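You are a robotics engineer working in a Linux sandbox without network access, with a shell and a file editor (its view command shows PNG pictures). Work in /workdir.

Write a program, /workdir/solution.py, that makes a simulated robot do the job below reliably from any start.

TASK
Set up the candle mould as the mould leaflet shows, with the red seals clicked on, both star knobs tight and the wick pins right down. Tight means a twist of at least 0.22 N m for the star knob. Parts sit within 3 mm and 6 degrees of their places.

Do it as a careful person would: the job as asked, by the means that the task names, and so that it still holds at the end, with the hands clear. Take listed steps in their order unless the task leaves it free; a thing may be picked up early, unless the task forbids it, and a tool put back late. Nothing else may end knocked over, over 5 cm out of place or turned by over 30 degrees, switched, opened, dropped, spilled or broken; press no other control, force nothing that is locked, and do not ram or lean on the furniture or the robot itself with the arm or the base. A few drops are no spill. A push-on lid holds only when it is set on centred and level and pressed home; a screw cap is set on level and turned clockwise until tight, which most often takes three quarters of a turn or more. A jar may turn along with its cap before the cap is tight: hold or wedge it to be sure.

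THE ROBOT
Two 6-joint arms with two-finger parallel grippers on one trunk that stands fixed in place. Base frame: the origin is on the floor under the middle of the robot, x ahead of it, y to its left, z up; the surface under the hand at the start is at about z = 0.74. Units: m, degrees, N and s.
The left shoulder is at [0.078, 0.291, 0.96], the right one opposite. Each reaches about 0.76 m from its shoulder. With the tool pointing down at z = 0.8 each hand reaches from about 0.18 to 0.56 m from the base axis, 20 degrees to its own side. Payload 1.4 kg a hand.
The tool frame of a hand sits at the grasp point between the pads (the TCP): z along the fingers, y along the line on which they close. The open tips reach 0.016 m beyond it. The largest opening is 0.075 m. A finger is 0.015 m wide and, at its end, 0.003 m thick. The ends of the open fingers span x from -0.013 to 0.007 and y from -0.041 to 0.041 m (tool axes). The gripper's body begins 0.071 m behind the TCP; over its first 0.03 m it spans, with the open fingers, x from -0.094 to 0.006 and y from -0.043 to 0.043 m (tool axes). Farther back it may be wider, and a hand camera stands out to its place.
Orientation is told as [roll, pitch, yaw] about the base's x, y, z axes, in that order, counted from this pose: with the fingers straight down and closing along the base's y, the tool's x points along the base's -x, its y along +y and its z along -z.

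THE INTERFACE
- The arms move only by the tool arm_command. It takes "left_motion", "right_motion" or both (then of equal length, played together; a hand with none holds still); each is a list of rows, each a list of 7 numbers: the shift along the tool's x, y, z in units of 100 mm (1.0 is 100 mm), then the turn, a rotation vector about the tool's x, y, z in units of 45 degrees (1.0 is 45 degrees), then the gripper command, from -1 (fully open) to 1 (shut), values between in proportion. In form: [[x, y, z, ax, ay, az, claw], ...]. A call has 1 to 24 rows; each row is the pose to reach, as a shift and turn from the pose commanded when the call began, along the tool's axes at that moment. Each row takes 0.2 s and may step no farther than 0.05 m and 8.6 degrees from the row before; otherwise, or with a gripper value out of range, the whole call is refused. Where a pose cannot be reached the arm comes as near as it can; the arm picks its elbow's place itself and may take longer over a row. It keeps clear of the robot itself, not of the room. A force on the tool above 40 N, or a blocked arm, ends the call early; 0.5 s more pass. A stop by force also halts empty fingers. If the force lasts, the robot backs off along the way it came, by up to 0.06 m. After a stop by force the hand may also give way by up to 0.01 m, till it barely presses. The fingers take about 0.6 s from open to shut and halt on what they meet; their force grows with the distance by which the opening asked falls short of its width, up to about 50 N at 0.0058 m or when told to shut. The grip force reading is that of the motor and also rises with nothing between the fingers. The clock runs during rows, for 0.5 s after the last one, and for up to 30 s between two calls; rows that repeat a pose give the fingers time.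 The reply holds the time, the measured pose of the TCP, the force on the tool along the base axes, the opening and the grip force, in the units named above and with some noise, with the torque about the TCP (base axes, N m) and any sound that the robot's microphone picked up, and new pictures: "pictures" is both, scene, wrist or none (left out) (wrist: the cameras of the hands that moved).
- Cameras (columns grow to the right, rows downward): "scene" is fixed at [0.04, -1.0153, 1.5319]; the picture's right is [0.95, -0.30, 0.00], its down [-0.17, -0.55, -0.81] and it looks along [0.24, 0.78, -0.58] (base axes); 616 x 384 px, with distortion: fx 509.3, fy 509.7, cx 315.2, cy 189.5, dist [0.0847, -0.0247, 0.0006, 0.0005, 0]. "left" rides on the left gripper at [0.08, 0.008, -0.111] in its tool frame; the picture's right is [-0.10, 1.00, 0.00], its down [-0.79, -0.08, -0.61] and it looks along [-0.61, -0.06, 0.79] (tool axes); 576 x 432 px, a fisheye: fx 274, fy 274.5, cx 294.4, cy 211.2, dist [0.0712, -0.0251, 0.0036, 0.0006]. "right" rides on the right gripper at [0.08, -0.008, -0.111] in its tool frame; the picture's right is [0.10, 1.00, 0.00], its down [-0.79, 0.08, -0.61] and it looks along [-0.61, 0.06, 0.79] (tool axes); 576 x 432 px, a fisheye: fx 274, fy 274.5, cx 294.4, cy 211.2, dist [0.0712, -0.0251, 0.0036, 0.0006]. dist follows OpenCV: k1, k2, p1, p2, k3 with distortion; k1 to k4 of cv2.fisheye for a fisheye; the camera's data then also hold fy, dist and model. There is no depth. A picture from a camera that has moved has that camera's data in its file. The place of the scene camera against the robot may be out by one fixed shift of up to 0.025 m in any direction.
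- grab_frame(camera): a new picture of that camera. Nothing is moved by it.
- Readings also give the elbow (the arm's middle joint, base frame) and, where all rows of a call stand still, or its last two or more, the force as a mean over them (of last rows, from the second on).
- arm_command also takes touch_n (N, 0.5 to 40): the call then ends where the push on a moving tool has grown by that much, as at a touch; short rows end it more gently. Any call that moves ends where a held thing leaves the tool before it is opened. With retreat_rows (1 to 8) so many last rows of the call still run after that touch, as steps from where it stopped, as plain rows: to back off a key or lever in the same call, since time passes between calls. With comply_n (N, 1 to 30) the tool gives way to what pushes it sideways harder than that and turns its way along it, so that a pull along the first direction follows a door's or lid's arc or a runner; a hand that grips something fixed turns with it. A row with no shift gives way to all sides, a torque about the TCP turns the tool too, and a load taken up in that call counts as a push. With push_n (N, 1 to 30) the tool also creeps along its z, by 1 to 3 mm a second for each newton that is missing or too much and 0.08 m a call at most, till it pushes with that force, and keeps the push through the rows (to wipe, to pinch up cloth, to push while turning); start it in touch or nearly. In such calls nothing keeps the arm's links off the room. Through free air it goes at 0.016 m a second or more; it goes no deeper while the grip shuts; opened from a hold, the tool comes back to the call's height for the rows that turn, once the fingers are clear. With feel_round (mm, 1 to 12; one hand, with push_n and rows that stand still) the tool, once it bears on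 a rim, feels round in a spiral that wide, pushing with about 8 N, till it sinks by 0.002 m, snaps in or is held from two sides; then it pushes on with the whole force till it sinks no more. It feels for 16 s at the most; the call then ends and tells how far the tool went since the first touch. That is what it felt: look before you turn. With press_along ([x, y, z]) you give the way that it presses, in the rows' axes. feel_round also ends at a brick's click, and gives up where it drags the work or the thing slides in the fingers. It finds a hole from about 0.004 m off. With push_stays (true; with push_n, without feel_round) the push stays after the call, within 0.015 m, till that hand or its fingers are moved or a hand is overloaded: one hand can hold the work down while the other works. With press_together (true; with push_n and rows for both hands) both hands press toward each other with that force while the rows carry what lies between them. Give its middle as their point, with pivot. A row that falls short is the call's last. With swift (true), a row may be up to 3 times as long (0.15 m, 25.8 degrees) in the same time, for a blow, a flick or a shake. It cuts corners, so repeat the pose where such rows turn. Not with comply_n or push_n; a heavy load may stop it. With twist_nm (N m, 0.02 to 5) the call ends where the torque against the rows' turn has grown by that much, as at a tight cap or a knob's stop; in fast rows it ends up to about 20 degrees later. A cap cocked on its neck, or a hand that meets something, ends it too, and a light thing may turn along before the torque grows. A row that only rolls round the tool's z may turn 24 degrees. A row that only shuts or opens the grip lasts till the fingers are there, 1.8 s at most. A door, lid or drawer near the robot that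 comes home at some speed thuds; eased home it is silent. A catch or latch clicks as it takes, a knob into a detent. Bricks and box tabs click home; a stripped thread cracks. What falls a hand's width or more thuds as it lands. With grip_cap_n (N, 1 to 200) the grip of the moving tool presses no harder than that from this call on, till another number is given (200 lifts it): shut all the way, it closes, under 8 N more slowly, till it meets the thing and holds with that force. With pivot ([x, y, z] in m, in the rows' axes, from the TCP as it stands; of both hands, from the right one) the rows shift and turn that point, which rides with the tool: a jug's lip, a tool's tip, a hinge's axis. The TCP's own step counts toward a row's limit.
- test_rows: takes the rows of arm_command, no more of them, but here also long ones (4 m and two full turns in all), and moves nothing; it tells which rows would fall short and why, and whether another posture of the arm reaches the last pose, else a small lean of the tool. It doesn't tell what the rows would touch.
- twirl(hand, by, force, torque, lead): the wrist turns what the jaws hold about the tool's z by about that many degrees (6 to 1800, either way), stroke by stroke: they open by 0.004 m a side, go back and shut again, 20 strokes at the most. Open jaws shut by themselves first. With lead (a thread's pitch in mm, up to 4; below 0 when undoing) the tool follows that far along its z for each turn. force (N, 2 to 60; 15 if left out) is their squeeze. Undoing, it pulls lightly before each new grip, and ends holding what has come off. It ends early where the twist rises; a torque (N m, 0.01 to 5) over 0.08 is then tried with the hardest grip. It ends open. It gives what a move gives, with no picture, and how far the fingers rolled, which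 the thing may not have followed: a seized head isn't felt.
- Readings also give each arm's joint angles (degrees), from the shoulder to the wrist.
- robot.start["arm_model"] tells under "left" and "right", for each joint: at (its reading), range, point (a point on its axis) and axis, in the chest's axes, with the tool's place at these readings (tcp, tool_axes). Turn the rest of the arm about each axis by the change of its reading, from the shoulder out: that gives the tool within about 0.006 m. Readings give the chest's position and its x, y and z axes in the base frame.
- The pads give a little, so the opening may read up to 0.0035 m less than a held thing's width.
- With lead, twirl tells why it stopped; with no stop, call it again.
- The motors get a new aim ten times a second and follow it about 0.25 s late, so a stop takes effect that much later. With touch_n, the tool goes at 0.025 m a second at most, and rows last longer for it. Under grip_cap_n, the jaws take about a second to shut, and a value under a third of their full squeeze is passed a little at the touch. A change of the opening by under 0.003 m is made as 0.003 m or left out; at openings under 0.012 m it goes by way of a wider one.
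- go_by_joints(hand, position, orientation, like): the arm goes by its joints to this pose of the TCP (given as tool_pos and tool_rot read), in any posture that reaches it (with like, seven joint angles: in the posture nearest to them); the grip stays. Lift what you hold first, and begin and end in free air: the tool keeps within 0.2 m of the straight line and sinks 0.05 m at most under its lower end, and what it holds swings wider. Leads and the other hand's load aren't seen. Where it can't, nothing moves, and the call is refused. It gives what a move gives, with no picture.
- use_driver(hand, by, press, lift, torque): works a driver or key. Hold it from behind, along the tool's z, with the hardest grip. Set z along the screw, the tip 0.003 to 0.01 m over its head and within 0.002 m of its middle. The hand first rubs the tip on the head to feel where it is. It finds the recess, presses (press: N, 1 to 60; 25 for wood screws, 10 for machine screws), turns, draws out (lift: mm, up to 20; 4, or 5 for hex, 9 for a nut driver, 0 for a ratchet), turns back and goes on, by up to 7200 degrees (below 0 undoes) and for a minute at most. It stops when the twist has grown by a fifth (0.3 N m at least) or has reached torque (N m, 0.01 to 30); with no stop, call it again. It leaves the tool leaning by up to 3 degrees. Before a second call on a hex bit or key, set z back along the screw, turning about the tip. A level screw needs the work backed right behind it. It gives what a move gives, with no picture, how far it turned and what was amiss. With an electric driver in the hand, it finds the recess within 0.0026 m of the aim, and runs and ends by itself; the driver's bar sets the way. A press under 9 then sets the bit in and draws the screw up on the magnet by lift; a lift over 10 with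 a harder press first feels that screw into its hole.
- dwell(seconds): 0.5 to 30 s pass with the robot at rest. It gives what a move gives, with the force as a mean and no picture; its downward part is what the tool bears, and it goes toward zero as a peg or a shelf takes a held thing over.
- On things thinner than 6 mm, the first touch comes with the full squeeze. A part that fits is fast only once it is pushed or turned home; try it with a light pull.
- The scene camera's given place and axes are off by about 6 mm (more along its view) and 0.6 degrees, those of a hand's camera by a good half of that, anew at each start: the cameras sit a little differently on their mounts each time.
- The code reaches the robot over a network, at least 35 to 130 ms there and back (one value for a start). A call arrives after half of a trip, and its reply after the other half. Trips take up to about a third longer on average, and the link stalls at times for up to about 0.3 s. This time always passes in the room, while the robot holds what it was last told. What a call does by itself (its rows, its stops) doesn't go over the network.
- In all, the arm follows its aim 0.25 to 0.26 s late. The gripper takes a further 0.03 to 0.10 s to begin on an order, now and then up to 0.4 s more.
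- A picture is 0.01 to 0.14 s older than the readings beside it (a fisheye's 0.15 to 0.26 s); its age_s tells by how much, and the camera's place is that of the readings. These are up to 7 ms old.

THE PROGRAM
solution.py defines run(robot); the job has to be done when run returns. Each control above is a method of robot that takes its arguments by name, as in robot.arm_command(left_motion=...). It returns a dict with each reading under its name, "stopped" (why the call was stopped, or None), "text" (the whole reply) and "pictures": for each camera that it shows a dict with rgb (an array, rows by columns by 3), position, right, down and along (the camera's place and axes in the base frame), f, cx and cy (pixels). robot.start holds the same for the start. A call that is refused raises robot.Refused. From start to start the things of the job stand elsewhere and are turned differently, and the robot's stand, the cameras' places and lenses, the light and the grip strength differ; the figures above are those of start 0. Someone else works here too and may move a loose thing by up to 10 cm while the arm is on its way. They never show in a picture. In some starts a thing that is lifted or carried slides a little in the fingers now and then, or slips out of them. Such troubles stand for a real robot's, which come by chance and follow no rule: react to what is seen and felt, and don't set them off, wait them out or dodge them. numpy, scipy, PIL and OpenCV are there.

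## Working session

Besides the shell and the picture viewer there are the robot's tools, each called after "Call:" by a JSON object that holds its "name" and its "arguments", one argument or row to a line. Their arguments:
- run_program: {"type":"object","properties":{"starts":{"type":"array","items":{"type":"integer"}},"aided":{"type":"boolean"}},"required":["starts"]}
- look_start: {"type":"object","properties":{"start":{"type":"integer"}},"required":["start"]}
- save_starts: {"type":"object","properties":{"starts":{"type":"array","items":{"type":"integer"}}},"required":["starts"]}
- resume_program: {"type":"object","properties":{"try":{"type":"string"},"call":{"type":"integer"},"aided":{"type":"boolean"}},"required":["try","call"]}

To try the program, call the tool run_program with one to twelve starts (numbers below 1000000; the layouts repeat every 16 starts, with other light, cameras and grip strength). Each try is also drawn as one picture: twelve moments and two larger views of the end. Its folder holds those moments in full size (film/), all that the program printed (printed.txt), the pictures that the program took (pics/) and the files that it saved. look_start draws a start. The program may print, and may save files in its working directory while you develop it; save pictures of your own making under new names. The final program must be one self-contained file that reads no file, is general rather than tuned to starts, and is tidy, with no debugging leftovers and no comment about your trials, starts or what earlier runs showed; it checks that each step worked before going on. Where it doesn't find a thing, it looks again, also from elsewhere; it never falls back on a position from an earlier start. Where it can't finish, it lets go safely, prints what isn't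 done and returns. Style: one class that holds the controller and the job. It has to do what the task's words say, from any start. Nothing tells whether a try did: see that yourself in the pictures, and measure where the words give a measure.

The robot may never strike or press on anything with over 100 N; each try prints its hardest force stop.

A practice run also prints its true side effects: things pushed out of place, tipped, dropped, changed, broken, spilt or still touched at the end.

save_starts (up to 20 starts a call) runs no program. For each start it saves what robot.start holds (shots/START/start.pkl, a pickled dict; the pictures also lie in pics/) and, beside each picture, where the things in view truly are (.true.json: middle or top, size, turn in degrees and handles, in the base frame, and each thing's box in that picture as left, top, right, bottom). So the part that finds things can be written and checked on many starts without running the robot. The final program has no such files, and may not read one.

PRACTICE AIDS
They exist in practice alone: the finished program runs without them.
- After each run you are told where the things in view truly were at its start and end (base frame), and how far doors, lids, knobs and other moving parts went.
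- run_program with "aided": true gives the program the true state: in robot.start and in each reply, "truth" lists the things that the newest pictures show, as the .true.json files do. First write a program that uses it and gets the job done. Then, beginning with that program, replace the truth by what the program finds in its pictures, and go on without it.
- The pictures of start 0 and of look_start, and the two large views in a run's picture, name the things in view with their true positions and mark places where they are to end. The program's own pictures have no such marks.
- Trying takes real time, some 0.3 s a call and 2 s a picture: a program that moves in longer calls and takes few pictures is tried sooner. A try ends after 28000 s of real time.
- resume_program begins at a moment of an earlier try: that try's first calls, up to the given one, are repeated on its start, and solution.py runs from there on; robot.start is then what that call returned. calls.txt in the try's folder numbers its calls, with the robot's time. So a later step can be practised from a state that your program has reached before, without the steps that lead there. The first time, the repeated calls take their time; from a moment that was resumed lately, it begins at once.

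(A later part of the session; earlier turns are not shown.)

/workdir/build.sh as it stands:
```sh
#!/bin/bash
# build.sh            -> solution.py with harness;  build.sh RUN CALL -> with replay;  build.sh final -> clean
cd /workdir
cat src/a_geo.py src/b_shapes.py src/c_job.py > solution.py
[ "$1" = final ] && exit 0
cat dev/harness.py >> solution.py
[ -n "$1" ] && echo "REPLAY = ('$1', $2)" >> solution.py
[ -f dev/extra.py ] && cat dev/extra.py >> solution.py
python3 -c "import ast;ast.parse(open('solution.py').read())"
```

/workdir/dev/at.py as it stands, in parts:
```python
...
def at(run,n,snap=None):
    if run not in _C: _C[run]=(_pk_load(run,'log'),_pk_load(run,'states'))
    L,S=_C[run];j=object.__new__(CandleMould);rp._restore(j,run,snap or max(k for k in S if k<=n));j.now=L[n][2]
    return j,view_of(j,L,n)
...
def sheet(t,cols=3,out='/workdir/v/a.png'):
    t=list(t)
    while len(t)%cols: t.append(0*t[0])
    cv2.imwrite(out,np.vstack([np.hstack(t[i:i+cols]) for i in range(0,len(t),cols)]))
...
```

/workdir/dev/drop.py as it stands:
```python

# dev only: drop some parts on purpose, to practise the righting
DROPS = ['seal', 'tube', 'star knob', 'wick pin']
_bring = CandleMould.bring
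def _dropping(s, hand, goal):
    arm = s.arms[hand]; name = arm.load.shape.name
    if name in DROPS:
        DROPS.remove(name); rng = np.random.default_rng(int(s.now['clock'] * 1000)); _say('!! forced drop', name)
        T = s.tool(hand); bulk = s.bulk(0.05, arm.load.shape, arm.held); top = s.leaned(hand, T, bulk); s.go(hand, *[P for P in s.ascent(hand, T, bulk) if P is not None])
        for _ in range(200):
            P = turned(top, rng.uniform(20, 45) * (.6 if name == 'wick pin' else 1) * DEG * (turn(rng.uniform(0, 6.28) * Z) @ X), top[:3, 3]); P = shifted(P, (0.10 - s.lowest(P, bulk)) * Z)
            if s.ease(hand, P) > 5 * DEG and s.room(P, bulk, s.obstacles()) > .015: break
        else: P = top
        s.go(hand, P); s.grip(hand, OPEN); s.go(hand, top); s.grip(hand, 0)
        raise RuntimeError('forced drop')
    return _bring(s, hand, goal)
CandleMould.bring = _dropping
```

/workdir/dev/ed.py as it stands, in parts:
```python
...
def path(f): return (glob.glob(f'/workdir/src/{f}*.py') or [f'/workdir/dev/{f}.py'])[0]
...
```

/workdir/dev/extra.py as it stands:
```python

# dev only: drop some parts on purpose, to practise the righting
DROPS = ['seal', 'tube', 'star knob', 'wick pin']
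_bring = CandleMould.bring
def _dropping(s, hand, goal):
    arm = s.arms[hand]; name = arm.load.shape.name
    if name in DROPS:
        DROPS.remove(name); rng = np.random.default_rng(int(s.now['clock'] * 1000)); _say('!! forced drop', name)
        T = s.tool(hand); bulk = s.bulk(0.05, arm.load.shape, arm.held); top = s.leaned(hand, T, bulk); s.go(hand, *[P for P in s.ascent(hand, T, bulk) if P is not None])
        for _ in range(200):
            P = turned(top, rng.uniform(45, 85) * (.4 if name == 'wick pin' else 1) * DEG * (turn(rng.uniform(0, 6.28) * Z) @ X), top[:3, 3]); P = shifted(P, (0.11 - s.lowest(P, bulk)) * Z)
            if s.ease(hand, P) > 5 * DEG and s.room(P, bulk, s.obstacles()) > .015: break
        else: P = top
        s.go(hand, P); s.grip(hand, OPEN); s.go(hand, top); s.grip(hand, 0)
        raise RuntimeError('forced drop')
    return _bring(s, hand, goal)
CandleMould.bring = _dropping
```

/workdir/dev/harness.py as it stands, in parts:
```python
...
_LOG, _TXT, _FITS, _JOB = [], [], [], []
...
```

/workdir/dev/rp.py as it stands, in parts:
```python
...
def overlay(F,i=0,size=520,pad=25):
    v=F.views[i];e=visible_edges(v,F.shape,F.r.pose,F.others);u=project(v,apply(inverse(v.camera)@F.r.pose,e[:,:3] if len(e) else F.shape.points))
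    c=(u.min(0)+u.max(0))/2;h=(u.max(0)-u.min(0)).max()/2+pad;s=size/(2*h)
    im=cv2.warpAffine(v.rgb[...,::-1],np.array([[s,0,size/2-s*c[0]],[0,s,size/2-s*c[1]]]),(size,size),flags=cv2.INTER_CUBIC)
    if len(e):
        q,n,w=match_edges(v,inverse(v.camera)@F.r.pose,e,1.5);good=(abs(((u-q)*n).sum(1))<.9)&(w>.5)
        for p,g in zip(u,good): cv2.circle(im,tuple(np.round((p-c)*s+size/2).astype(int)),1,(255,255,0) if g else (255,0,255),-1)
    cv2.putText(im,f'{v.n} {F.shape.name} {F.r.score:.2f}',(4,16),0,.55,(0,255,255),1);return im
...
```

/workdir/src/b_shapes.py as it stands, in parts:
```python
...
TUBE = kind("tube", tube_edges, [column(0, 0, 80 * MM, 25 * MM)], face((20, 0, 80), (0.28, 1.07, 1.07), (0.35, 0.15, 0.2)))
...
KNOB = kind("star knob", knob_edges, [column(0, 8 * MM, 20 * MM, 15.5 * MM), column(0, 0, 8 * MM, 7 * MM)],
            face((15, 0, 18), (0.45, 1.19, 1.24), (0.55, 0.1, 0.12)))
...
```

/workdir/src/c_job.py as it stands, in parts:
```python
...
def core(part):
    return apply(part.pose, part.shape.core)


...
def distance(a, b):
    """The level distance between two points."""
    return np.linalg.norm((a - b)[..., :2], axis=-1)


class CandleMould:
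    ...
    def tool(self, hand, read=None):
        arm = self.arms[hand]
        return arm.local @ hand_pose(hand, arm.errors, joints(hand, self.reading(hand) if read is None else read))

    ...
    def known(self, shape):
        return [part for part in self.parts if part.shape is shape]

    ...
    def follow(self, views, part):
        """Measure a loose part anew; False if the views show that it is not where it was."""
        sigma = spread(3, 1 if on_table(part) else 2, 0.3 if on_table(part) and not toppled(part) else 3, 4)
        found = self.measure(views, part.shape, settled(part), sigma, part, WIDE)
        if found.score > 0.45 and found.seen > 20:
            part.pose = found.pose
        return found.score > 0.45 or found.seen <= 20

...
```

```bash
cd /workdir; cp dev/drop.py dev/extra.py; ./build.sh; cat dev/feas2.py; ls runs | tail -8
```

```text
# righting feasibility: feas2.py SHAPE runs...
import sys,time,glob;sys.path.insert(0,'/workdir/dev')
from at import *
shape=globals()[sys.argv[1]];rng=np.random.default_rng(int(sys.argv[2]))
RUNS=['022_start16','023_start17','023_start18','023_start19','023_start20','024_start21','023_start22','024_start23','024_start24','024_start25','024_start26','024_start27','024_start28','024_start29','024_start30','023_start31']
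def d(T): return Rotation.from_matrix(T[:3,:3]@DOWN).as_euler('ZYX')/DEG
for run in RUNS[::int(sys.argv[3]) if len(sys.argv)>3 else 1]:
    import pickle
    S=pickle.load(open(f'/workdir/runs/{run}/states.pkl','rb'));j=object.__new__(CandleMould);rp._restore(j,run,min(S));t0=time.time()
    j.clutter[j.clutter[:,0]<-.18,2]=-.1
    for a in j.arms.values(): a.load=None
    for sh in ORDER[:ORDER.index(shape)]:
        for p,T in zip(j.known(sh),sh.places): p.pose,p.loose=T,False
    if not j.known(shape): continue
    p=j.known(shape)[0];home=p.pose[:3,3]*(1,1,0);pts=j.obstacles(without=p)
    while True:
        c=home*rng.uniform(.2,1.1)+rng.normal(0,.04,3)*(1,1,0);p.pose=flat(*c,rng.uniform(0,6.28))@lying(shape,rng.choice(shape.pitches[1:]))
        if clearance(apply(inverse(p.pose),pts),shape.solids)>3*MM and c[0]>-.2 and np.linalg.norm((pts-c)[:,:2],axis=1).min()>8*MM: break
    if 1<slant(p.pose)<2 and shape is not PIN:
        step=np.cross(p.pose[:3,2],Z)*rng.choice([-2,2])*MM
        for _ in range(40):
            if clearance(apply(inverse(shifted(p.pose,step)),pts),shape.solids)<.5*MM or core(p)[0]<-.2: break
            p.pose=shifted(p.pose,step)
        c=core(p)
    o=[f'{np.round(c[:2]*1e3)} {slant(p.pose)/DEG:.0f}']
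    for k in range(5):
        if not toppled(p): break
        pick=j.pick_fallen(p)
        if pick.cost==np.inf:
            keep=j.parts;j.parts=[q for q in keep if q is p or not q.loose or q.shape.name not in MOVABLE];o.append('NO PICK' if j.pick_fallen(p).cost==np.inf else 'make room');break
        a=j.arms[pick.hand];a.load,a.held=p,inverse(pick.tools[0])@pick.pose
        b=j.landing(pick.hand,[0]) if shape is PIN else Record(cost=np.inf)
        if b.cost==np.inf: b=j.landing(pick.hand,shape.pitches[shape is PIN:])
        a.load=None
        o.append(f'| {pick.hand[0]} t{-d(pick.tools[0])[1]:.0f} c{pick.cost:.0f}')
        if b.cost==np.inf: o.append('NO LANDING');break
        P=b.tools[0]@a.held;p.pose=P;o.append(f'> t{-d(b.tools[0])[1]:.0f} {slant(P)/DEG:.0f}>{b.pitch/DEG:.0f} {np.round(core(p)[:2]*1e3)} c{b.cost:.0f}')
        p.pose=flat(*core(p)[:2],0,np.arctan2(P[1,2],P[0,2]))@lying(shape,b.pitch)
    print(run[4:],*o,f'{time.time()-t0:.0f}s',flush=True)
024_start36
025_start23
025_start25
025_start34
026_start37
026_start40
026_start42
026_start44
```

Call:
{"name": "run_program", "arguments": {
  "starts": [45,46,47,48],
  "aided": true
}}

```text
start 45: the program ran to its end; ended at 1581 s after 765 calls; force stops 2, the hardest at 46 N; side effects: none; picture: runs/027_start45/film.png
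truly, at the start (base frame, m): mould tube middle [0.299, -0.174, 0.78], turned 57.0 degrees; wick pin middle [0.524, -0.372, 0.811], turned -111.0 degrees; mould tube middle [0.351, 0.075, 0.78], turned 138.0 degrees; wick pin middle [0.506, -0.415, 0.811], turned -111.0 degrees; pouring plate middle [0.232, 0.021, 0.747], turned -93.0 degrees; wick bar middle [0.531, -0.188, 0.746], turned -84.0 degrees; mould seal middle [0.497, 0.083, 0.75], turned 79.0 degrees; star knob middle [0.394, -0.362, 0.75], turned -82.0 degrees; mould seal middle [0.329, -0.089, 0.75], turned -67.0 degrees; star knob middle [0.544, -0.498, 0.75], turned 27.0 degrees; mould base middle [0.435, -0.175, 0.806], turned -90.0 degrees; pin block middle [0.515, -0.394, 0.762], turned -111.0 degrees; brass link middle [0.513, 0.363, 0.76], turned -90.0 degrees; mould leaflet middle [0.706, -0.248, 0.873], turned -83.0 degrees; brass link middle [0.513, 0.407, 0.76], turned -90.0 degrees; brass link middle [0.585, 0.363, 0.76], turned -90.0 degrees
truly, at the end (base frame, m): mould tube middle [0.435, -0.145, 0.794], turned -35.0 degrees; wick pin middle [0.436, -0.204, 0.825], turned -93.0 degrees; mould tube middle [0.436, -0.205, 0.794], turned 54.0 degrees; wick pin middle [0.435, -0.145, 0.825], turned -134.0 degrees; pouring plate middle [0.436, -0.175, 0.842], turned -90.0 degrees; wick bar middle [0.435, -0.175, 0.866], turned 90.0 degrees; mould seal middle [0.435, -0.145, 0.764], turned 92.0 degrees; star knob middle [0.435, -0.082, 0.85], turned -104.0 degrees; mould seal middle [0.435, -0.205, 0.764], turned 119.0 degrees; star knob middle [0.435, -0.268, 0.85], turned 32.0 degrees; scrap tray middle [0.42, -0.61, 0.752], turned -90.0 degrees; wing nut middle [0.46, -0.726,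 0.885], turned -90.0 degrees; pin block middle [0.515, -0.393, 0.762], turned -111.0 degrees; brass link middle [0.513, 0.407, 0.76], turned -90.0 degrees; brass link middle [0.513, 0.363, 0.76], turned -90.0 degrees
Trying again: forced drop.
Trying again: the tube is not where it was.
Trying again: forced drop.
Trying again: forced drop.
Trying again: the right arm was stopped: stopped in row 24 (right hand): the held thing left the tool; the commanded pose is now the measured one.
Trying again: forced drop.
The candle mould is set up.

start 46: the program ran to its end; ended at 2584 s after 1241 calls; force stops 0; side effects: none; picture: runs/027_start46/film.png
truly, at the start (base frame, m): mould tube middle [0.557, 0.082, 0.78], turned -138.0 degrees; wick pin middle [0.506, -0.422, 0.811], turned -67.0 degrees; mould tube middle [0.288, -0.19, 0.78], turned 179.0 degrees; wick pin middle [0.523, -0.465, 0.811], turned -67.0 degrees; pouring plate middle [0.311, 0.015, 0.747], turned -80.0 degrees; wick bar middle [0.29, -0.355, 0.746], turned -128.0 degrees; mould seal middle [0.54, -0.007, 0.75], turned -154.0 degrees; star knob middle [0.552, -0.289, 0.75], turned -101.0 degrees; mould seal middle [0.44, -0.009, 0.75], turned -147.0 degrees; star knob middle [0.433, -0.34, 0.75], turned -95.0 degrees; scrap tray middle [0.42, -0.61, 0.752], turned -90.0 degrees; wing nut middle [0.46, -0.726, 0.885], turned -90.0 degrees; pin block middle [0.514, -0.443, 0.762], turned -67.0 degrees; brass link middle [0.513, 0.363, 0.76], turned -90.0 degrees; mould base middle [0.435, -0.175, 0.806], turned -90.0 degrees; brass link middle [0.513, 0.407, 0.76], turned -90.0 degrees
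truly, at the end (base frame, m): mould tube middle [0.436, -0.145, 0.794], turned -170.0 degrees; wick pin middle [0.506, -0.422, 0.811], turned -67.0 degrees; mould tube middle [0.264, -0.208, 0.765], turned 133.0 degrees; wick pin middle [0.523, -0.465, 0.811], turned -67.0 degrees; pouring plate middle [0.311, 0.015, 0.747], turned -80.0 degrees; wick bar middle [0.29, -0.355, 0.746], turned -128.0 degrees; mould seal middle [0.435, -0.145, 0.764], turned -152.0 degrees; star knob middle [0.552, -0.289, 0.75], turned -101.0 degrees; mould seal middle [0.435, -0.205, 0.764], turned -135.0 degrees; star knob middle [0.433, -0.34, 0.75], turned -95.0 degrees; scrap tray middle [0.42, -0.61, 0.752], turned -90.0 degrees; wing nut middle [0.46, -0.726, 0.885], turned -90.0 degrees; pin block middle [0.514, -0.443, 0.762], turned -67.0 degrees; brass link middle [0.513, 0.407, 0.76], turned -90.0 degrees; brass link middle [0.513, 0.363, 0.76], turned -90.0 degrees
Trying again: forced drop.
Trying again: forced drop.
Trying again: the tube is not where it was.
Trying again: the tube is not where it was.
Not done: 1 x tube to fit, 1 x pouring plate to fit, 2 x star knob to fit, 1 x wick bar to fit, 2 x wick pin to fit, 2 x star knob to tighten.

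start 47: the program ran to its end; ended at 1542 s after 682 calls; force stops 0; side effects: none; picture: runs/027_start47/film.png
truly, at the start (base frame, m): mould tube middle [0.484, 0.117, 0.78], turned 32.0 degrees; wick pin middle [0.49, -0.246, 0.811], turned -101.0 degrees; mould tube middle [0.269, -0.208, 0.78], turned 81.0 degrees; wick pin middle [0.48, -0.292, 0.811], turned -101.0 degrees; pouring plate middle [0.278, -0.014, 0.747], turned -94.0 degrees; wick bar middle [0.199, 0.066, 0.746], turned 100.0 degrees; mould seal middle [0.294, 0.152, 0.75], turned -61.0 degrees; star knob middle [0.326, -0.304, 0.75], turned -64.0 degrees; mould seal middle [0.367, 0.099, 0.75], turned -79.0 degrees; star knob middle [0.533, -0.416, 0.75], turned 38.0 degrees; mould base middle [0.385, -0.125, 0.806], turned -90.0 degrees; pin block middle [0.485, -0.269, 0.762], turned -101.0 degrees; brass link middle [0.463, 0.413, 0.76], turned -90.0 degrees; mould leaflet middle [0.669, -0.12, 0.873], turned -83.0 degrees; brass link middle [0.463, 0.457, 0.76], turned -90.0 degrees; brass link middle [0.535, 0.413, 0.76], turned -90.0 degrees
truly, at the end (base frame, m): mould tube middle [0.384, -0.156, 0.794], turned 31.0 degrees; wick pin middle [0.49, -0.246, 0.811], turned -101.0 degrees; mould tube middle [0.385, -0.095, 0.794], turned 8.0 degrees; wick pin middle [0.48, -0.292, 0.811], turned -101.0 degrees; pouring plate middle [0.385, -0.125, 0.842], turned -90.0 degrees; wick bar middle [0.199, 0.066, 0.746], turned 100.0 degrees; star knob middle [0.363, -0.464, 0.75], turned -47.0 degrees; star knob middle [0.385, -0.218, 0.856], turned 59.0 degrees; wing nut middle [0.41, -0.676, 0.885], turned -90.0 degrees; scrap tray middle [0.37,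 -0.56, 0.752], turned -90.0 degrees; brass link middle [0.463, 0.457, 0.76], turned -90.0 degrees; brass link middle [0.463, 0.413, 0.76], turned -90.0 degrees; brass link middle [0.535, 0.457, 0.76], turned -90.0 degrees; brass link middle [0.535, 0.413, 0.76], turned -90.0 degrees; pin block middle [0.485, -0.269, 0.762], turned -101.0 degrees; link block middle [0.535, 0.435, 0.751], turned -90.0 degrees
Trying again: forced drop.
Trying again: the right arm was stopped: stopped in row 5 (right hand): the held thing left the tool; the commanded pose is now the measured one.
Trying again: the tube does not show in the fingers.
Trying again: the pouring plate is not where it was.
Trying again: the right arm was stopped: stopped in row 6 (right hand): the held thing left the tool; the commanded pose is now the measured one.
Trying again: forced drop.
Trying again: the star knob is not where it was.
Trying again: the star knob is not where it was.
Not done: 1 x star knob to fit, 1 x wick bar to fit, 2 x wick pin to fit, 2 x star knob to tighten.

start 48: the program ran to its end; ended at 2126 s after 1050 calls; force stops 2, the hardest at 42 N; side effects: none; picture: runs/027_start48/film.png
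truly, at the start (base frame, m): mould tube middle [0.54, -0.013, 0.78], turned -60.0 degrees; wick pin middle [0.506, -0.248, 0.811], turned -63.0 degrees; mould tube middle [0.541, -0.106, 0.78], turned -84.0 degrees; wick pin middle [0.525, -0.29, 0.811], turned -63.0 degrees; pouring plate middle [0.27, 0.066, 0.747], turned -79.0 degrees; wick bar middle [0.319, -0.181, 0.746], turned -111.0 degrees; mould seal middle [0.475, 0.108, 0.75], turned 161.0 degrees; star knob middle [0.431, -0.255, 0.75], turned -90.0 degrees; mould seal middle [0.377, 0.076, 0.75], turned 3.0 degrees; star knob middle [0.407, -0.376, 0.75], turned -54.0 degrees; scrap tray middle [0.42, -0.51, 0.752], turned -90.0 degrees; wing nut middle [0.46, -0.626, 0.885], turned -90.0 degrees; mould base middle [0.435, -0.075, 0.806], turned -90.0 degrees; pin block middle [0.515, -0.269, 0.762], turned -63.0 degrees; reed cap middle [0.46, -0.755, 0.863], turned -90.0 degrees; rusty reed middle [0.46, -0.755, 0.815], turned -90.0 degrees
truly, at the end (base frame, m): mould tube middle [0.435, -0.044, 0.794], turned -55.0 degrees; wick pin middle [0.506, -0.248, 0.811], turned -63.0 degrees; mould tube middle [0.523, -0.12, 0.765], turned -16.0 degrees; wick pin middle [0.525, -0.29, 0.811], turned -63.0 degrees; pouring plate middle [0.27, 0.066, 0.747], turned -79.0 degrees; wick bar middle [0.319, -0.181, 0.746], turned -111.0 degrees; mould seal middle [0.435, -0.105, 0.764], turned -30.0 degrees; star knob middle [0.431, -0.255, 0.75], turned -90.0 degrees; mould seal middle [0.435, -0.045, 0.764], turned 167.0 degrees; star knob middle [0.407, -0.376, 0.75], turned -54.0 degrees; wing nut middle [0.46, -0.626, 0.885], turned -90.0 degrees; scrap tray middle [0.42, -0.51, 0.752], turned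 -90.0 degrees; brass link middle [0.513, 0.463, 0.76], turned -90.0 degrees; brass link middle [0.513, 0.507, 0.76], turned -90.0 degrees; reed cap middle [0.46, -0.755, 0.863], turned -90.0 degrees; rusty reed middle [0.46, -0.755, 0.815], turned -90.0 degrees
Trying again: forced drop.
Trying again: the seal does not show in the fingers.
Trying again: forced drop.
Trying again: the tube is not where it was.
Not done: 1 x tube to fit, 1 x pouring plate to fit, 2 x star knob to fit, 1 x wick bar to fit, 2 x wick pin to fit, 2 x star knob to tighten.
```

```bash
cd /workdir; for r in 45 46; do echo "== $r"; grep "^!! [fbtpd]\|^>> seek\|^>> turn_over\|^>> swivel\|^   plan\|left the" runs/027_start$r/log.txt | cut -c1-170 | head -60; done
```

```text
== 45
   plan cost 5 right tilt 0 from [-106 86] to [0 -30]
!! forced drop seal
!! fit_part forced drop
>> seek seal
   plan found True [63 258 9] slant 0 az 40
   plan found True [-117 383 14] slant 179 az -53
>> seek seal
   plan found True [63 258 9] slant 0 az 40
   plan found True [-117 385 10] slant 172 az -39
   plan cost 42 right tilt 35 from [63 258] to [0 30]
>> turn_over seal
   plan pick_fallen cost 274 left 0 [-114 387 22][36 36 0]
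   plan landing cost 314 left 93 [44 290 26][60 -42 0] [51 302 34][60 31 -0]
>> seek seal
   plan found False [0 30 23] slant 0 az 0
   plan found True [50 297 21] slant 90 az 61
>> turn_over seal
   plan pick_fallen cost 113 left 0 [51 300 30][61 33 -0]
   plan landing cost 42 left 0 [96 157 16][-60 -42 0]
>> seek seal
   plan found False [0 30 23] slant 0 az 0
   plan found True [100 151 12] slant 0 az 161
   plan cost 44 right tilt 20 from [100 151] to [0 -30]
   plan cost 2 right tilt 0 from [-136 1] to [0 30]
!! take the tube is not where it was
>> seek tube
   plan found True [-84 250 39] slant 0 az 37
   plan found True [-173 -87 41] slant 0 az -30
>> seek tube
   plan found True [-84 250 39] slant 0 az 37
   plan found True [-173 -88 41] slant 0 az 21
   plan cost 1 right tilt 0 from [-174 -88] to [0 -30]
!! forced drop tube
!! fit_part forced drop
>> seek tube
   plan found True [-84 250 39] slant 0 az 37
   plan found True [-175 -100 24] slant 90 az 74
   plan cost 3 right tilt 0 from [-84 250] to [0 -30]
>> turn_over tube
   plan pick_fallen cost 82 right 0 [-174 -95 34][74 42 0]
   plan landing cost 6 right 0 [-99 90 44][90 -48 0]
>> seek tube
   plan found False [0 -30 54] slant 0 az 0
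   plan found True [-98 103 39] slant 0 az 55
   plan cost 2 right tilt 0 from [-98 103] to [0 30]
   plan cost 53 right tilt 4 from [-203 196] to [0 0]
   plan cost 3 right tilt 0 from [-41 -186] to [0 -93]
!! forced drop star knob
!! fit_part forced drop
>> seek star knob
   plan found True [109 -323 14] slant 0 az -177
   plan found True [-37 -217 14] slant 39 az 13
   plan cost 16 right tilt 15 from [109 -323] to [0 -93]
>> turn_over star knob
   plan pick_fallen cost 95 right 0 [-39 -216 25][1 3 -10]
   plan landing cost 6 right 0 [-104 143 20][60 -36 0]
#458 880s r arm_c24  [-101.8 142.6 99.9] [60 -36 -0] load[-97.5 149.8 80.0][-0.2 0.3 83.7] F [0 0 -0] [-0.02 -0.02 -0.02] w0.0 43N stopped in row 24 (right hand): the hel
!! put_down the right arm was stopped: stopped in row 24 (right hand): the held thing left the tool; the commanded pose is now the measured one
!! turn_over the right arm was stopped: stopped in row 24 (right hand): the held thing left the tool; the commanded pose is now the measured one
>> seek star knob
== 46
   plan cost 5 right tilt 0 from [5 167] to [0 -30]
!! forced drop seal
!! fit_part forced drop
>> seek seal
   plan found True [104 169 13] slant 0 az -49
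   plan found True [128 78 26] slant 90 az 100
>> seek seal
   plan found True [104 167 13] slant 0 az -6
   plan found True [129 77 25] slant 89 az 100
   plan cost 43 right tilt 35 from [104 167] to [0 30]
>> turn_over seal
   plan pick_fallen cost 170 right 0 [124 76 34][93 15 -31]
   plan landing cost 290 right 93 [-151 -301 33][0 17 0] [-148 -301 33][0 31 0]
>> seek seal
   plan found False [0 30 23] slant 0 az 0
   plan found True [-149 -301 22] slant 90 az -1
>> turn_over seal
   plan pick_fallen cost 104 right 0 [-146 -301 30][-1 37 0]
   plan landing cost 25 right 0 [100 91 19][90 -47 0]
>> seek seal
   plan found False [0 30 23] slant 0 az 0
   plan found True [99 101 11] slant 0 az -139
   plan cost 26 right tilt 15 from [99 101] to [0 -30]
   plan cost 1 right tilt 0 from [-147 -15] to [0 -30]
!! forced drop tube
!! fit_part forced drop
>> seek tube
   plan found True [120 256 43] slant 0 az -79
   plan found True [-171 -33 25] slant 91 az 43
   plan cost 40 left tilt 30 from [120 256] to [0 30]
>> turn_over tube
   plan pick_fallen cost 102 right 0 [-168 -31 35][43 38 -0]
!! take the tube is not where it was
!! turn_over the tube is not where it was
>> seek tube
   plan found False [0 30 54] slant 0 az 0
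   plan found True [-171 -34 25] slant 91 az 43
>> turn_over tube
   plan pick_fallen cost 102 right 0 [-168 -31 35][43 38 0]
!! take the tube is not where it was
!! turn_over the tube is not where it was
>> seek tube
   plan found False [0 30 54] slant 0 az 0
   plan found True [-171 -33 24] slant 90 az 43
>> seek tube
   plan found False [0 30 54] slant 0 az 0
   plan found True [-170 -32 25] slant 89 az 43
>> seek tube
   plan found False [0 30 54] slant 0 az 0
   plan found True [-171 -33 25] slant 89 az 43
>> seek tube
   plan found False [0 30 54] slant 0 az 0
   plan found True [-171 -32 24] slant 89 az 43
>> seek tube
   plan found False [0 30 54] slant 0 az 0
   plan found True [-171 -32 24] slant 88 az 43
>> seek tube
   plan found False [0 30 54] slant 0 az 0
   plan found True [-171 -32 24] slant 89 az 43
>> seek tube
```

```bash
cd /workdir; grep "^!! [fbtpd]\|^>> seek\|^>> turn_over\|^>> swivel\|^   plan\|left the" runs/027_start45/log.txt | cut -c1-170 | tail -n +61; echo; grep -n -B12 "^!! take the tube" runs/027_start46/log.txt | cut -c1-190 | head -40
```

```text
   plan found False [0 -93 120] slant 0 az 0
   plan found True [-100 145 14] slant 1 az 82
   plan cost 5 right tilt 0 from [-100 144] to [0 93]
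   plan cost 6 right tilt 0 from [96 -13] to [0 0]
   plan cost 16 right tilt 15 from [72 -240] to [0 -30]
!! forced drop wick pin
!! fit_part forced drop
>> seek wick pin
   plan found True [90 -198 128] slant 1 az -64
   plan found True [-16 -216 8] slant 85 az 60
>> seek wick pin
   plan found True [89 -197 127] slant 1 az -70
   plan found True [-16 -216 8] slant 86 az 60
   plan cost 16 right tilt 15 from [89 -196] to [0 -30]
>> turn_over wick pin
   plan pick_fallen cost 191 right 0 [-18 -218 18][60 -1 0]
   plan landing cost 9 right 0 [-60 250 117][0 -88 0] [-55 250 129][0 -15 0]
>> swivel right

708->> turn_over tube
709-   SNAP 242
710->> pick_fallen tube
711-   plan pick_fallen cost 102 right 0 [-168 -31 35][43 38 -0]
712->> take
713-#243 478s l arm_c24  [-55.9 591.1 288.8] [19 -21 -3]  F [2 0 2] [0.02 -0.03 -0.02] w67.7 0N  
714-#244 480s l arm_c10  [-231.7 646.9 286.5] [52 -16 -3]  F [0 1 1] [0.02 -0.01 -0.01] w67.7 0N  
715-#245 486s r arm_c24  [-167.5 -29.4 177.0] [40 23 -5]  F [-2 -1 -1] [0.04 -0.02 -0.03] w74.9 0N  
716-#246 486s r arm_c1  [-167.4 -29.3 176.9] [40 23 -5]  F [-1 -0 -1] [0.04 0.00 -0.01] w74.9 0N  
717-#247 488s r arm_c2  [-167.5 -29.5 176.6] [40 23 -5]  F [-0 0 0] [0.03 -0.03 -0.01] w67.7 0N  
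718-#248 488s r arm_c1P  [-167.5 -29.5 176.6] [40 23 -5]  F [-1 -1 -0] [0.04 0.01 0.03] w67.7 0N  
719-   fit tube v[248] s0.40/108 b0.2 [-199.8 -61.6 25.2][-34.5 85.5 34.2] d [0.5 -1.0 0.2] [-0.3 0.3 1.0]
720:!! take the tube is not where it was
--
761-   fit tube v[258, 262, 260] s0.16/236 b-0.1 [203.8 105.0 25.0][76.0 66.7 -73.9] d [11.8 1.0 0.0] [1.6 -0.1 -7.4]
762-   plan found False [0 30 54] slant 0 az 0
763-   plan found True [-171 -34 25] slant 91 az 43
764->> turn_over tube
765-   SNAP 262
766->> pick_fallen tube
767-   plan pick_fallen cost 102 right 0 [-168 -31 35][43 38 0]
768->> take
769-#263 524s r arm_c9  [-167.3 -31.2 176.4] [41 23 -5]  F [-2 -2 0] [0.04 -0.01 0.02] w74.9 0N  
770-#264 525s r arm_c2  [-167.3 -31.4 176.5] [41 23 -5]  F [0 -0 0] [0.03 -0.01 -0.01] w67.7 0N  
771-#265 526s r arm_c1P  [-167.3 -31.4 176.5] [41 23 -5]  F [0 1 -0] [0.00 0.02 -0.01] w67.7 0N  
772-   fit tube v[265] s0.39/108 b0.3 [-200.2 -61.1 25.0][-33.9 85.5 33.7] d [-0.2 -0.1 -0.0] [-0.1 0.1 0.3]
773:!! take the tube is not where it was
```

```bash
cd /workdir; for r in 47 48; do echo "== $r"; grep "^!! [fbtpd]\|^>> seek\|^>> turn_over\|^>> swivel\|^   plan\|left the" runs/027_start$r/log.txt | cut -c1-150 | head -64 | tail -n +$([ $r = 47 ] && echo 1 || echo 1); done | awk '!(s[$0]++>2)' | head -120
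```

```text
== 47
   plan cost 5 right tilt 0 from [-17 224] to [0 -30]
!! forced drop seal
!! fit_part forced drop
>> seek seal
   plan found True [-91 277 12] slant 0 az -69
   plan found True [-79 394 20] slant 89 az 73
>> seek seal
   plan found True [-91 278 11] slant 0 az -98
   plan found True [-80 392 23] slant 90 az 74
   plan cost 7 right tilt 0 from [-91 278] to [0 -30]
>> turn_over seal
   plan pick_fallen cost 140 left 0 [-77 393 30][80 24 16]
   plan landing cost 291 left 93 [0 251 31][90 25 -0] [0 252 31][90 31 -0]
>> seek seal
   plan found False [0 -30 23] slant 0 az 0
   plan found True [1 250 25] slant 89 az 91
>> turn_over seal
   plan pick_fallen cost 92 left 0 [1 255 31][91 41 0]
   plan landing cost 22 left 0 [100 11 16][-90 -43 0]
   plan found False [0 -30 23] slant 0 az 0
   plan found True [98 1 13] slant 0 az -119
   plan cost 26 right tilt 15 from [98 1] to [0 30]
   plan cost 1 right tilt 0 from [-116 -83] to [0 -30]
!! forced drop tube
#186 406s r arm_c5  [-118.0 -82.3 220.3] [39 0 -0] load[-115.3 -79.8 145.1][0.2 -0.4 39.1] F [-1 -1 -1] [-0.02 -0.04 -0.01] w0.0 38N stopped in row 5 
!! fit_part the right arm was stopped: stopped in row 5 (right hand): the held thing left the tool; the commanded pose is now the measured one
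!! install the right arm was stopped: stopped in row 5 (right hand): the held thing left the tool; the commanded pose is now the measured one
>> seek tube
   plan found True [97 242 42] slant 0 az -130
   plan found True [-81 -192 24] slant 90 az -26
>> seek tube
   plan found True [97 242 42] slant 0 az -130
   plan found True [-81 -192 26] slant 91 az -24
   plan cost 17 left tilt 15 from [97 243] to [0 30]
!! bring the tube does not show in the fingers
!! fit_part the tube does not show in the fingers
   plan landing cost 6 left 0 [-155 -46 74][-30 -16 0]
>> seek tube
   plan found True [-81 -192 26] slant 91 az -24
   plan found True [-151 -51 40] slant 0 az -52
   plan cost 1 right tilt 0 from [-151 -51] to [0 -30]
>> turn_over tube
   plan pick_fallen cost 139 right 0 [-75 -191 41][-36 36 -19]
   plan landing cost 7 right 0 [101 135 46][90 -52 0]
   plan found False [0 -30 54] slant 0 az 0
   plan found True [102 155 41] slant 0 az 166
   plan cost 19 left tilt 15 from [102 155] to [0 30]
   plan cost 8 right tilt 0 from [-106 113] to [0 0]
!! take the pouring plate is not where it was
>> seek pouring plate
   plan found True [-80 175 1] slant 0 az 24
   plan cost 3 right tilt 0 from [-80 175] to [0 0]
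#334 691s r arm_c6  [-81.5 173.0 44.7] [86 0 0] load[-81.0 175.5 25.8][-0.2 0.1 -4.4] F [-1 -1 0] [-0.02 -0.03 0.01] w3.5 0N stopped in row 6 (right h
!! take the right arm was stopped: stopped in row 6 (right hand): the held thing left the tool; the commanded pose is now the measured one
!! install the right arm was stopped: stopped in row 6 (right hand): the held thing left the tool; the commanded pose is now the measured one
   plan landing cost 10 right 0 [-3 -300 19][-0 0 -0]
>> seek pouring plate
   plan found True [-82 178 -1] slant 0 az 81
>> seek pouring plate
   plan found True [-79 176 2] slant 1 az -168
   plan cost 3 right tilt 0 from [-79 176] to [0 0]
   plan cost 1 right tilt 0 from [-85 -235] to [0 -93]
== 48
   plan cost 6 left tilt 0 from [40 183] to [0 30]
!! forced drop seal
!! fit_part forced drop
   plan found True [-59 151 13] slant 0 az 60
   plan found True [74 135 16] slant 179 az -41
   plan cost 10 left tilt 0 from [-59 151] to [0 30]
>> turn_over seal
   plan pick_fallen cost 276 left 0 [75 139 22][79 36 -0]
   plan landing cost 308 left 93 [-56 310 25][-60 -41 0] [-50 300 33][-60 31 0]
   plan found False [0 30 23] slant 0 az 0
   plan found True [-49 304 22] slant 89 az -59
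   plan pick_fallen cost 102 left 0 [-47 301 30][-59 37 0]
   plan landing cost 24 left 0 [93 154 19][-30 -47 0]
   plan found False [0 30 23] slant 0 az 0
   plan found True [100 150 15] slant 0 az 153
   plan cost 57 left tilt 35 from [100 150] to [0 -30]
!! bring the seal does not show in the fingers
!! fit_part the seal does not show in the fingers
   plan landing cost 6 left 0 [-56 203 21][-30 -35 0]
   plan found False [0 30 23] slant 0 az 0
   plan found True [-52 203 11] slant 0 az 154
   plan cost 25 right tilt 15 from [-52 203] to [0 -30]
   plan cost 5 right tilt 0 from [104 -30] to [0 -30]
!! forced drop tube
!! fit_part forced drop
   plan found True [105 63 39] slant 0 az -119
   plan found True [88 -43 23] slant 90 az 74
   plan found True [104 61 42] slant 0 az -70
   plan found True [88 -44 25] slant 90 az 75
   plan cost 26 right tilt 25 from [104 61] to [0 30]
>> turn_over tube
   plan pick_fallen cost 154 left 0 [84 -56 33][-123 -48 23]
!! take the tube is not where it was
!! turn_over the tube is not where it was
   plan found False [0 30 54] slant 0 az 0
   plan found True [89 -44 22] slant 90 az 74
   plan found False [0 30 54] slant 0 az 0
   plan found True [89 -44 23] slant 90 az 74
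   plan found False [0 30 54] slant 0 az 0
   plan found True [88 -44 24] slant 90 az 74
   plan found True [87 -43 25] slant 92 az 74
   plan found True [89 -44 22] slant 90 az 75
   plan found True [88 -43 23] slant 90 az 75
   plan found True [89 -44 22] slant 90 az 74
```

```bash
cd /workdir; cat dev/at.py; cat dev/pics.py; cat dev/topple.py | head -40; grep -B3 "^!! take the tube" runs/027_start48/log.txt | cut -c1-190; grep -B3 "^!! take the star" runs/027_start47/log.txt | cut -c1-190;  grep -B3 "^!! bring the" runs/027_start4[78]/log.txt | cut -c1-230
```

```text
# at(run, n): job state from the last snapshot before call n, and the view of call n
import sys;sys.path.insert(0,'/workdir/dev')
from rp import *
import rp
_C={}
def at(run,n,snap=None):
    if run not in _C: _C[run]=(_pk_load(run,'log'),_pk_load(run,'states'))
    L,S=_C[run];j=object.__new__(CandleMould);rp._restore(j,run,snap or max(k for k in S if k<=n));j.now=L[n][2]
    return j,view_of(j,L,n)
def _pk_load(run,f):
    import pickle;return pickle.load(open(f'/workdir/runs/{run}/{f}.pkl','rb'))
def view_of(j,L,n):
    o=L[n][2];keep=getattr(j,"now",None);j.now=o;h=next(c for c in o['pictures'] if c!='scene');p=o['pictures'][h];p['rgb']=cv2.imdecode(p['png'],1);p['n']=n
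    v=make_view(p,h,o[h+'_gripper_width']);v.angles=joints(h,j.reading(h));j.now=keep;return j.place_view(v)
def log_of(run): return _C[run][0]
def ov(v,shape,r,others=(),size=400): return overlay(Record(views=[v],shape=shape,r=r,others=others),0,size)
def sheet(t,cols=3,out='/workdir/v/a.png'):
    t=list(t)
    while len(t)%cols: t.append(0*t[0])
    cv2.imwrite(out,np.vstack([np.hstack(t[i:i+cols]) for i in range(0,len(t),cols)]))
six=rp._six
def state(run,n):
    if run not in _C: _C.clear();_C[run]=(_pk_load(run,'log'),_pk_load(run,'states'))
    L,S=_C[run];j=object.__new__(CandleMould);j.oriented,j.doubt=True,None;rp._restore(j,run,max(k for k in S if k<=n));j.now=L[n][2]
    for a in j.arms.values(): a.local=np.eye(4)
    return j,L
def pics_after(L,n,k=3):
    ns=[i for i in range(n,len(L)) if L[i][2].get('pictures')];ns=[i for i in ns if i+1 not in ns];return ns[:k]
def true_of(L,n,name):
    b=[q for o in L for q in (o[2].get('truth') or []) if q['name']=='mould base'][0]
    return [(np.round((np.array(q['centre'])-[*b['centre'][:2],.74])*1e3).tolist(),q['yaw'],q['tilt']) for q in L[n][2].get('truth') or [] if name in q['name']]
# pics.py RUN n0 k [cols] : the k first pictures from call n0 on
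import sys;sys.path.insert(0,'/workdir/dev')
import pickle,cv2,numpy as np
L=pickle.load(open(f'/workdir/runs/{sys.argv[1]}/log.pkl','rb'));t=[]
if ',' in sys.argv[2]: ns=eval(sys.argv[2])
else:
    ns=[i for i in range(int(sys.argv[2]),len(L)) if L[i][2].get('pictures')];ns=[i for i in ns if i+1 not in ns][:int(sys.argv[3])]
for n in ns:
    p=next(p for c,p in L[n][2]['pictures'].items() if c!='scene');im=cv2.imdecode(p['png'],1)[...,::-1].copy();cv2.putText(im,str(n),(4,20),0,.7,(0,255,255),2);t.append(im)
c=min(len(t),3)
while len(t)%c: t.append(0*t[0])
cv2.imwrite('/workdir/v/a.png',np.vstack([np.hstack(t[i:i+c]) for i in range(0,len(t),c)]))
import sys,time;sys.path.insert(0,'/workdir/dev')
from at import *
t=[]
for run,shape,n0 in (('024_start25',KNOB,253),('024_start34',TUBE,112),('023_start17',TUBE,0),('024_start23',SEAL,54),('023_start31',SEAL,0),('024_start23',PIN,560),('024_start36',PIN,455)):
    if n0==0: 
        txt=open(f'/workdir/runs/{run}/log.txt').read().split('\n');i=[k for k,l in enumerate(txt) if l.startswith('>> seek')][-1 if shape is TUBE else 0];n0=int(next(l for l in txt[i:] if l.startswith('#')).split()[0][1:])
    j,L=state(run,n0)
    for a in j.arms.values(): a.load=None
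    j.parts=[p for p in j.parts if not(p.shape is shape and p.loose)]
    ns=pics_after(L,n0,3);V=[view_of(j,L,n) for n in ns];rp._TXT.clear();rp._FITS.clear();rp._KEEP=True;t0=time.time();k=len(j.parts)
    j.find(V,shape);print(run,ns,'%.0fs'%(time.time()-t0),len(rp._FITS),true_of(L,ns[-1],shape.name))
    for p in j.parts[k:]:
        F=next(f for f in rp._FITS if f.r.pose is p.pose)
        alt=sorted([(round(f.r.score,2),f.r.seen,round(slant(f.r.pose)/DEG)) for f in rp._FITS if np.linalg.norm(apply(f.r.pose,shape.core)-core(p))<.02 and f.r.pose[:3,2]@p.pose[:3,2]<.9],reverse=True)[:2]
        print('   found',np.round(apply(p.pose,shape.corners[:,2].max()/2*Z)*1e3),'slant %.0f az %.0f'%(slant(p.pose)/DEG,np.arctan2(p.pose[1,2],p.pose[0,2])/DEG),'%.2f/%d'%(F.r.score,F.r.seen),'alt',alt)
        if toppled(p): t+=[overlay(F,i,300) for i in range(2)]
    print('   others',sorted([(round(f.r.score,2),f.r.seen) for f in rp._FITS if all(np.linalg.norm(apply(f.r.pose,shape.core)-core(p))>.02 for p in j.known(shape))],reverse=True)[:2])
sheet(t,5)
#410 788s l arm_c2  [86.2 -55.6 181.6] [-123 -47 23]  F [-4 1 0] [0.01 -0.01 0.02] w67.6 0N  stops so far: 2, the hardest at 42 N
#411 789s l arm_c1P  [86.3 -55.6 181.6] [-123 -47 23]  F [-4 3 -0] [-0.03 -0.02 0.02] w67.6 0N  stops so far: 2, the hardest at 42 N
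   fit tube v[411] s0.33/31 b-0.0 [79.9 -81.2 24.7][-57.7 75.8 57.8] d [2.2 1.4 -0.3] [0.1 -0.0 0.0]
!! take the tube is not where it was
   fit star knob v[461] s0.35/107 b-1.5 [-22.6 -337.5 20.3][84.9 157.0 -0.2] d [0.3 0.7 0.3] [-0.8 -1.3 -0.5]
   fit star knob v[461] s0.38/107 b-1.0 [-22.2 -338.0 20.2][111.4 141.4 -0.3] d [0.7 0.2 0.2] [-0.2 0.1 -0.1]
   fit star knob v[461] s0.36/107 b-1.4 [-22.6 -337.5 20.3][131.6 120.6 -0.2] d [0.3 0.6 0.3] [-1.3 -0.9 1.4]
!! take the star knob is not where it was
--
   fit star knob v[505] s0.38/107 b-1.4 [-23.1 -338.4 20.3][86.1 157.3 0.5] d [-0.7 -0.4 0.3] [-0.1 -0.7 -1.5]
   fit star knob v[505] s0.44/106 b-1.2 [-23.2 -338.2 20.1][110.2 139.0 -2.9] d [-0.9 -0.3 0.1] [-3.1 -0.9 -1.0]
   fit star knob v[505] s0.38/107 b-1.4 [-23.1 -338.4 20.3][131.4 122.7 0.1] d [-0.8 -0.4 0.3] [-0.1 -0.2 1.9]
!! take the star knob is not where it was
runs/027_start47/log.txt-   fit mould base v[218] s0.89/229 b0.4 [-1.6 -1.0 0.5][-0.1 0.0 -0.2] d [-1.6 -1.0 0.5] [-0.1 0.0 -0.2]
runs/027_start47/log.txt-   fit tube v[218] s0.24/159 b-0.1 [0.6 31.4 38.7][0.2 0.4 -59.8] d [-1.6 0.3 1.5] [0.4 1.3 0.2]
runs/027_start47/log.txt-!! line_up the tube does not show in the fingers
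runs/027_start47/log.txt:!! bring the tube does not show in the fingers
--
runs/027_start48/log.txt-   fit mould base v[285] s0.67/142 b0.9 [0.3 0.3 0.3][-0.1 0.1 -0.2] d [0.3 0.3 0.3] [-0.1 0.1 -0.2]
runs/027_start48/log.txt-   fit seal v[285] s0.24/64 b0.1 [0.1 -28.3 21.5][1.3 0.5 -59.8] d [-0.6 0.3 -1.2] [0.6 0.9 0.2]
runs/027_start48/log.txt-!! line_up the seal does not show in the fingers
runs/027_start48/log.txt:!! bring the seal does not show in the fingers
```

```bash
cd /workdir; cat > dev/t1.py <<'E'
import sys;sys.path.insert(0,'/workdir/dev')
from at import *
t=[]
def last_fit(run,n,shape):
    j,v=at(run,n)
    p=min([p for p in j.known(shape) if p.loose],key=lambda p:distance(core(p),v.tool[:3,3]))
    rp._KEEP=True;rp._FITS.clear();print(run,j.follow([v],p));F=max(rp._FITS,key=lambda f:f.r.score);print(F.r.score,F.r.seen)
    raw=cv2.resize(v.rgb[...,::-1],(533,400))[:,66:466]
    t.extend([raw,overlay(F,0,400)])
last_fit('027_start46',248,TUBE);last_fit('027_start48',411,TUBE);last_fit('027_start47',461,KNOB)
sheet(t[::2]+t[1::2],3)
E
python3 dev/t1.py; sed -n 1,60p dev/rp.py
```

```text
027_start46 False
0.40003654234591957 108
027_start48 False
0.33289672174198753 31
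027_start47 False
0.3780211657250231 107
# offline replay: from rp import *; replay('005_start0'); show(fit numbers)
import sys
exec(''.join(open('/workdir/'+f).read() for f in('src/a_geo.py','src/b_shapes.py','src/c_job.py','dev/harness.py')))
np.set_printoptions(precision=2,suppress=True,linewidth=200)
def replay(folder,upto=None):
    global _KEEP
    _KEEP=True;_LOG.clear();_TXT.clear();_FITS.clear()
    L=_load('/workdir/runs/'+folder)
    try: _run(_Robot(None,L[:upto+1] if upto else L))
    except _Done: pass
    except RuntimeError as e: print('RuntimeError',e)
    open('/workdir/v/replay.txt','w').write('\n'.join(_TXT)+'\n');return _JOB[0]
def overlay(F,i=0,size=520,pad=25):
    v=F.views[i];e=visible_edges(v,F.shape,F.r.pose,F.others);u=project(v,apply(inverse(v.camera)@F.r.pose,e[:,:3] if len(e) else F.shape.points))
    c=(u.min(0)+u.max(0))/2;h=(u.max(0)-u.min(0)).max()/2+pad;s=size/(2*h)
    im=cv2.warpAffine(v.rgb[...,::-1],np.array([[s,0,size/2-s*c[0]],[0,s,size/2-s*c[1]]]),(size,size),flags=cv2.INTER_CUBIC)
    if len(e):
        q,n,w=match_edges(v,inverse(v.camera)@F.r.pose,e,1.5);good=(abs(((u-q)*n).sum(1))<.9)&(w>.5)
        for p,g in zip(u,good): cv2.circle(im,tuple(np.round((p-c)*s+size/2).astype(int)),1,(255,255,0) if g else (255,0,255),-1)
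    cv2.putText(im,f'{v.n} {F.shape.name} {F.r.score:.2f}',(4,16),0,.55,(0,255,255),1);return im
def show(nums,cols=3,size=520,out='/workdir/v/a.png'):
    t=[overlay(_FITS[n],0,size) if np.isscalar(n) else overlay(_FITS[n[0]],n[1],size) for n in nums]
    while len(t)%cols: t.append(0*t[0])
    cv2.imwrite(out,np.vstack([np.hstack(t[i:i+cols]) for i in range(0,len(t),cols)]))
def fits(): return _FITS
if __name__=='__main__':
    replay(sys.argv[1],int(sys.argv[2]) if len(sys.argv)>2 else None)
    if len(sys.argv)>3: show(eval(sys.argv[3]))
```

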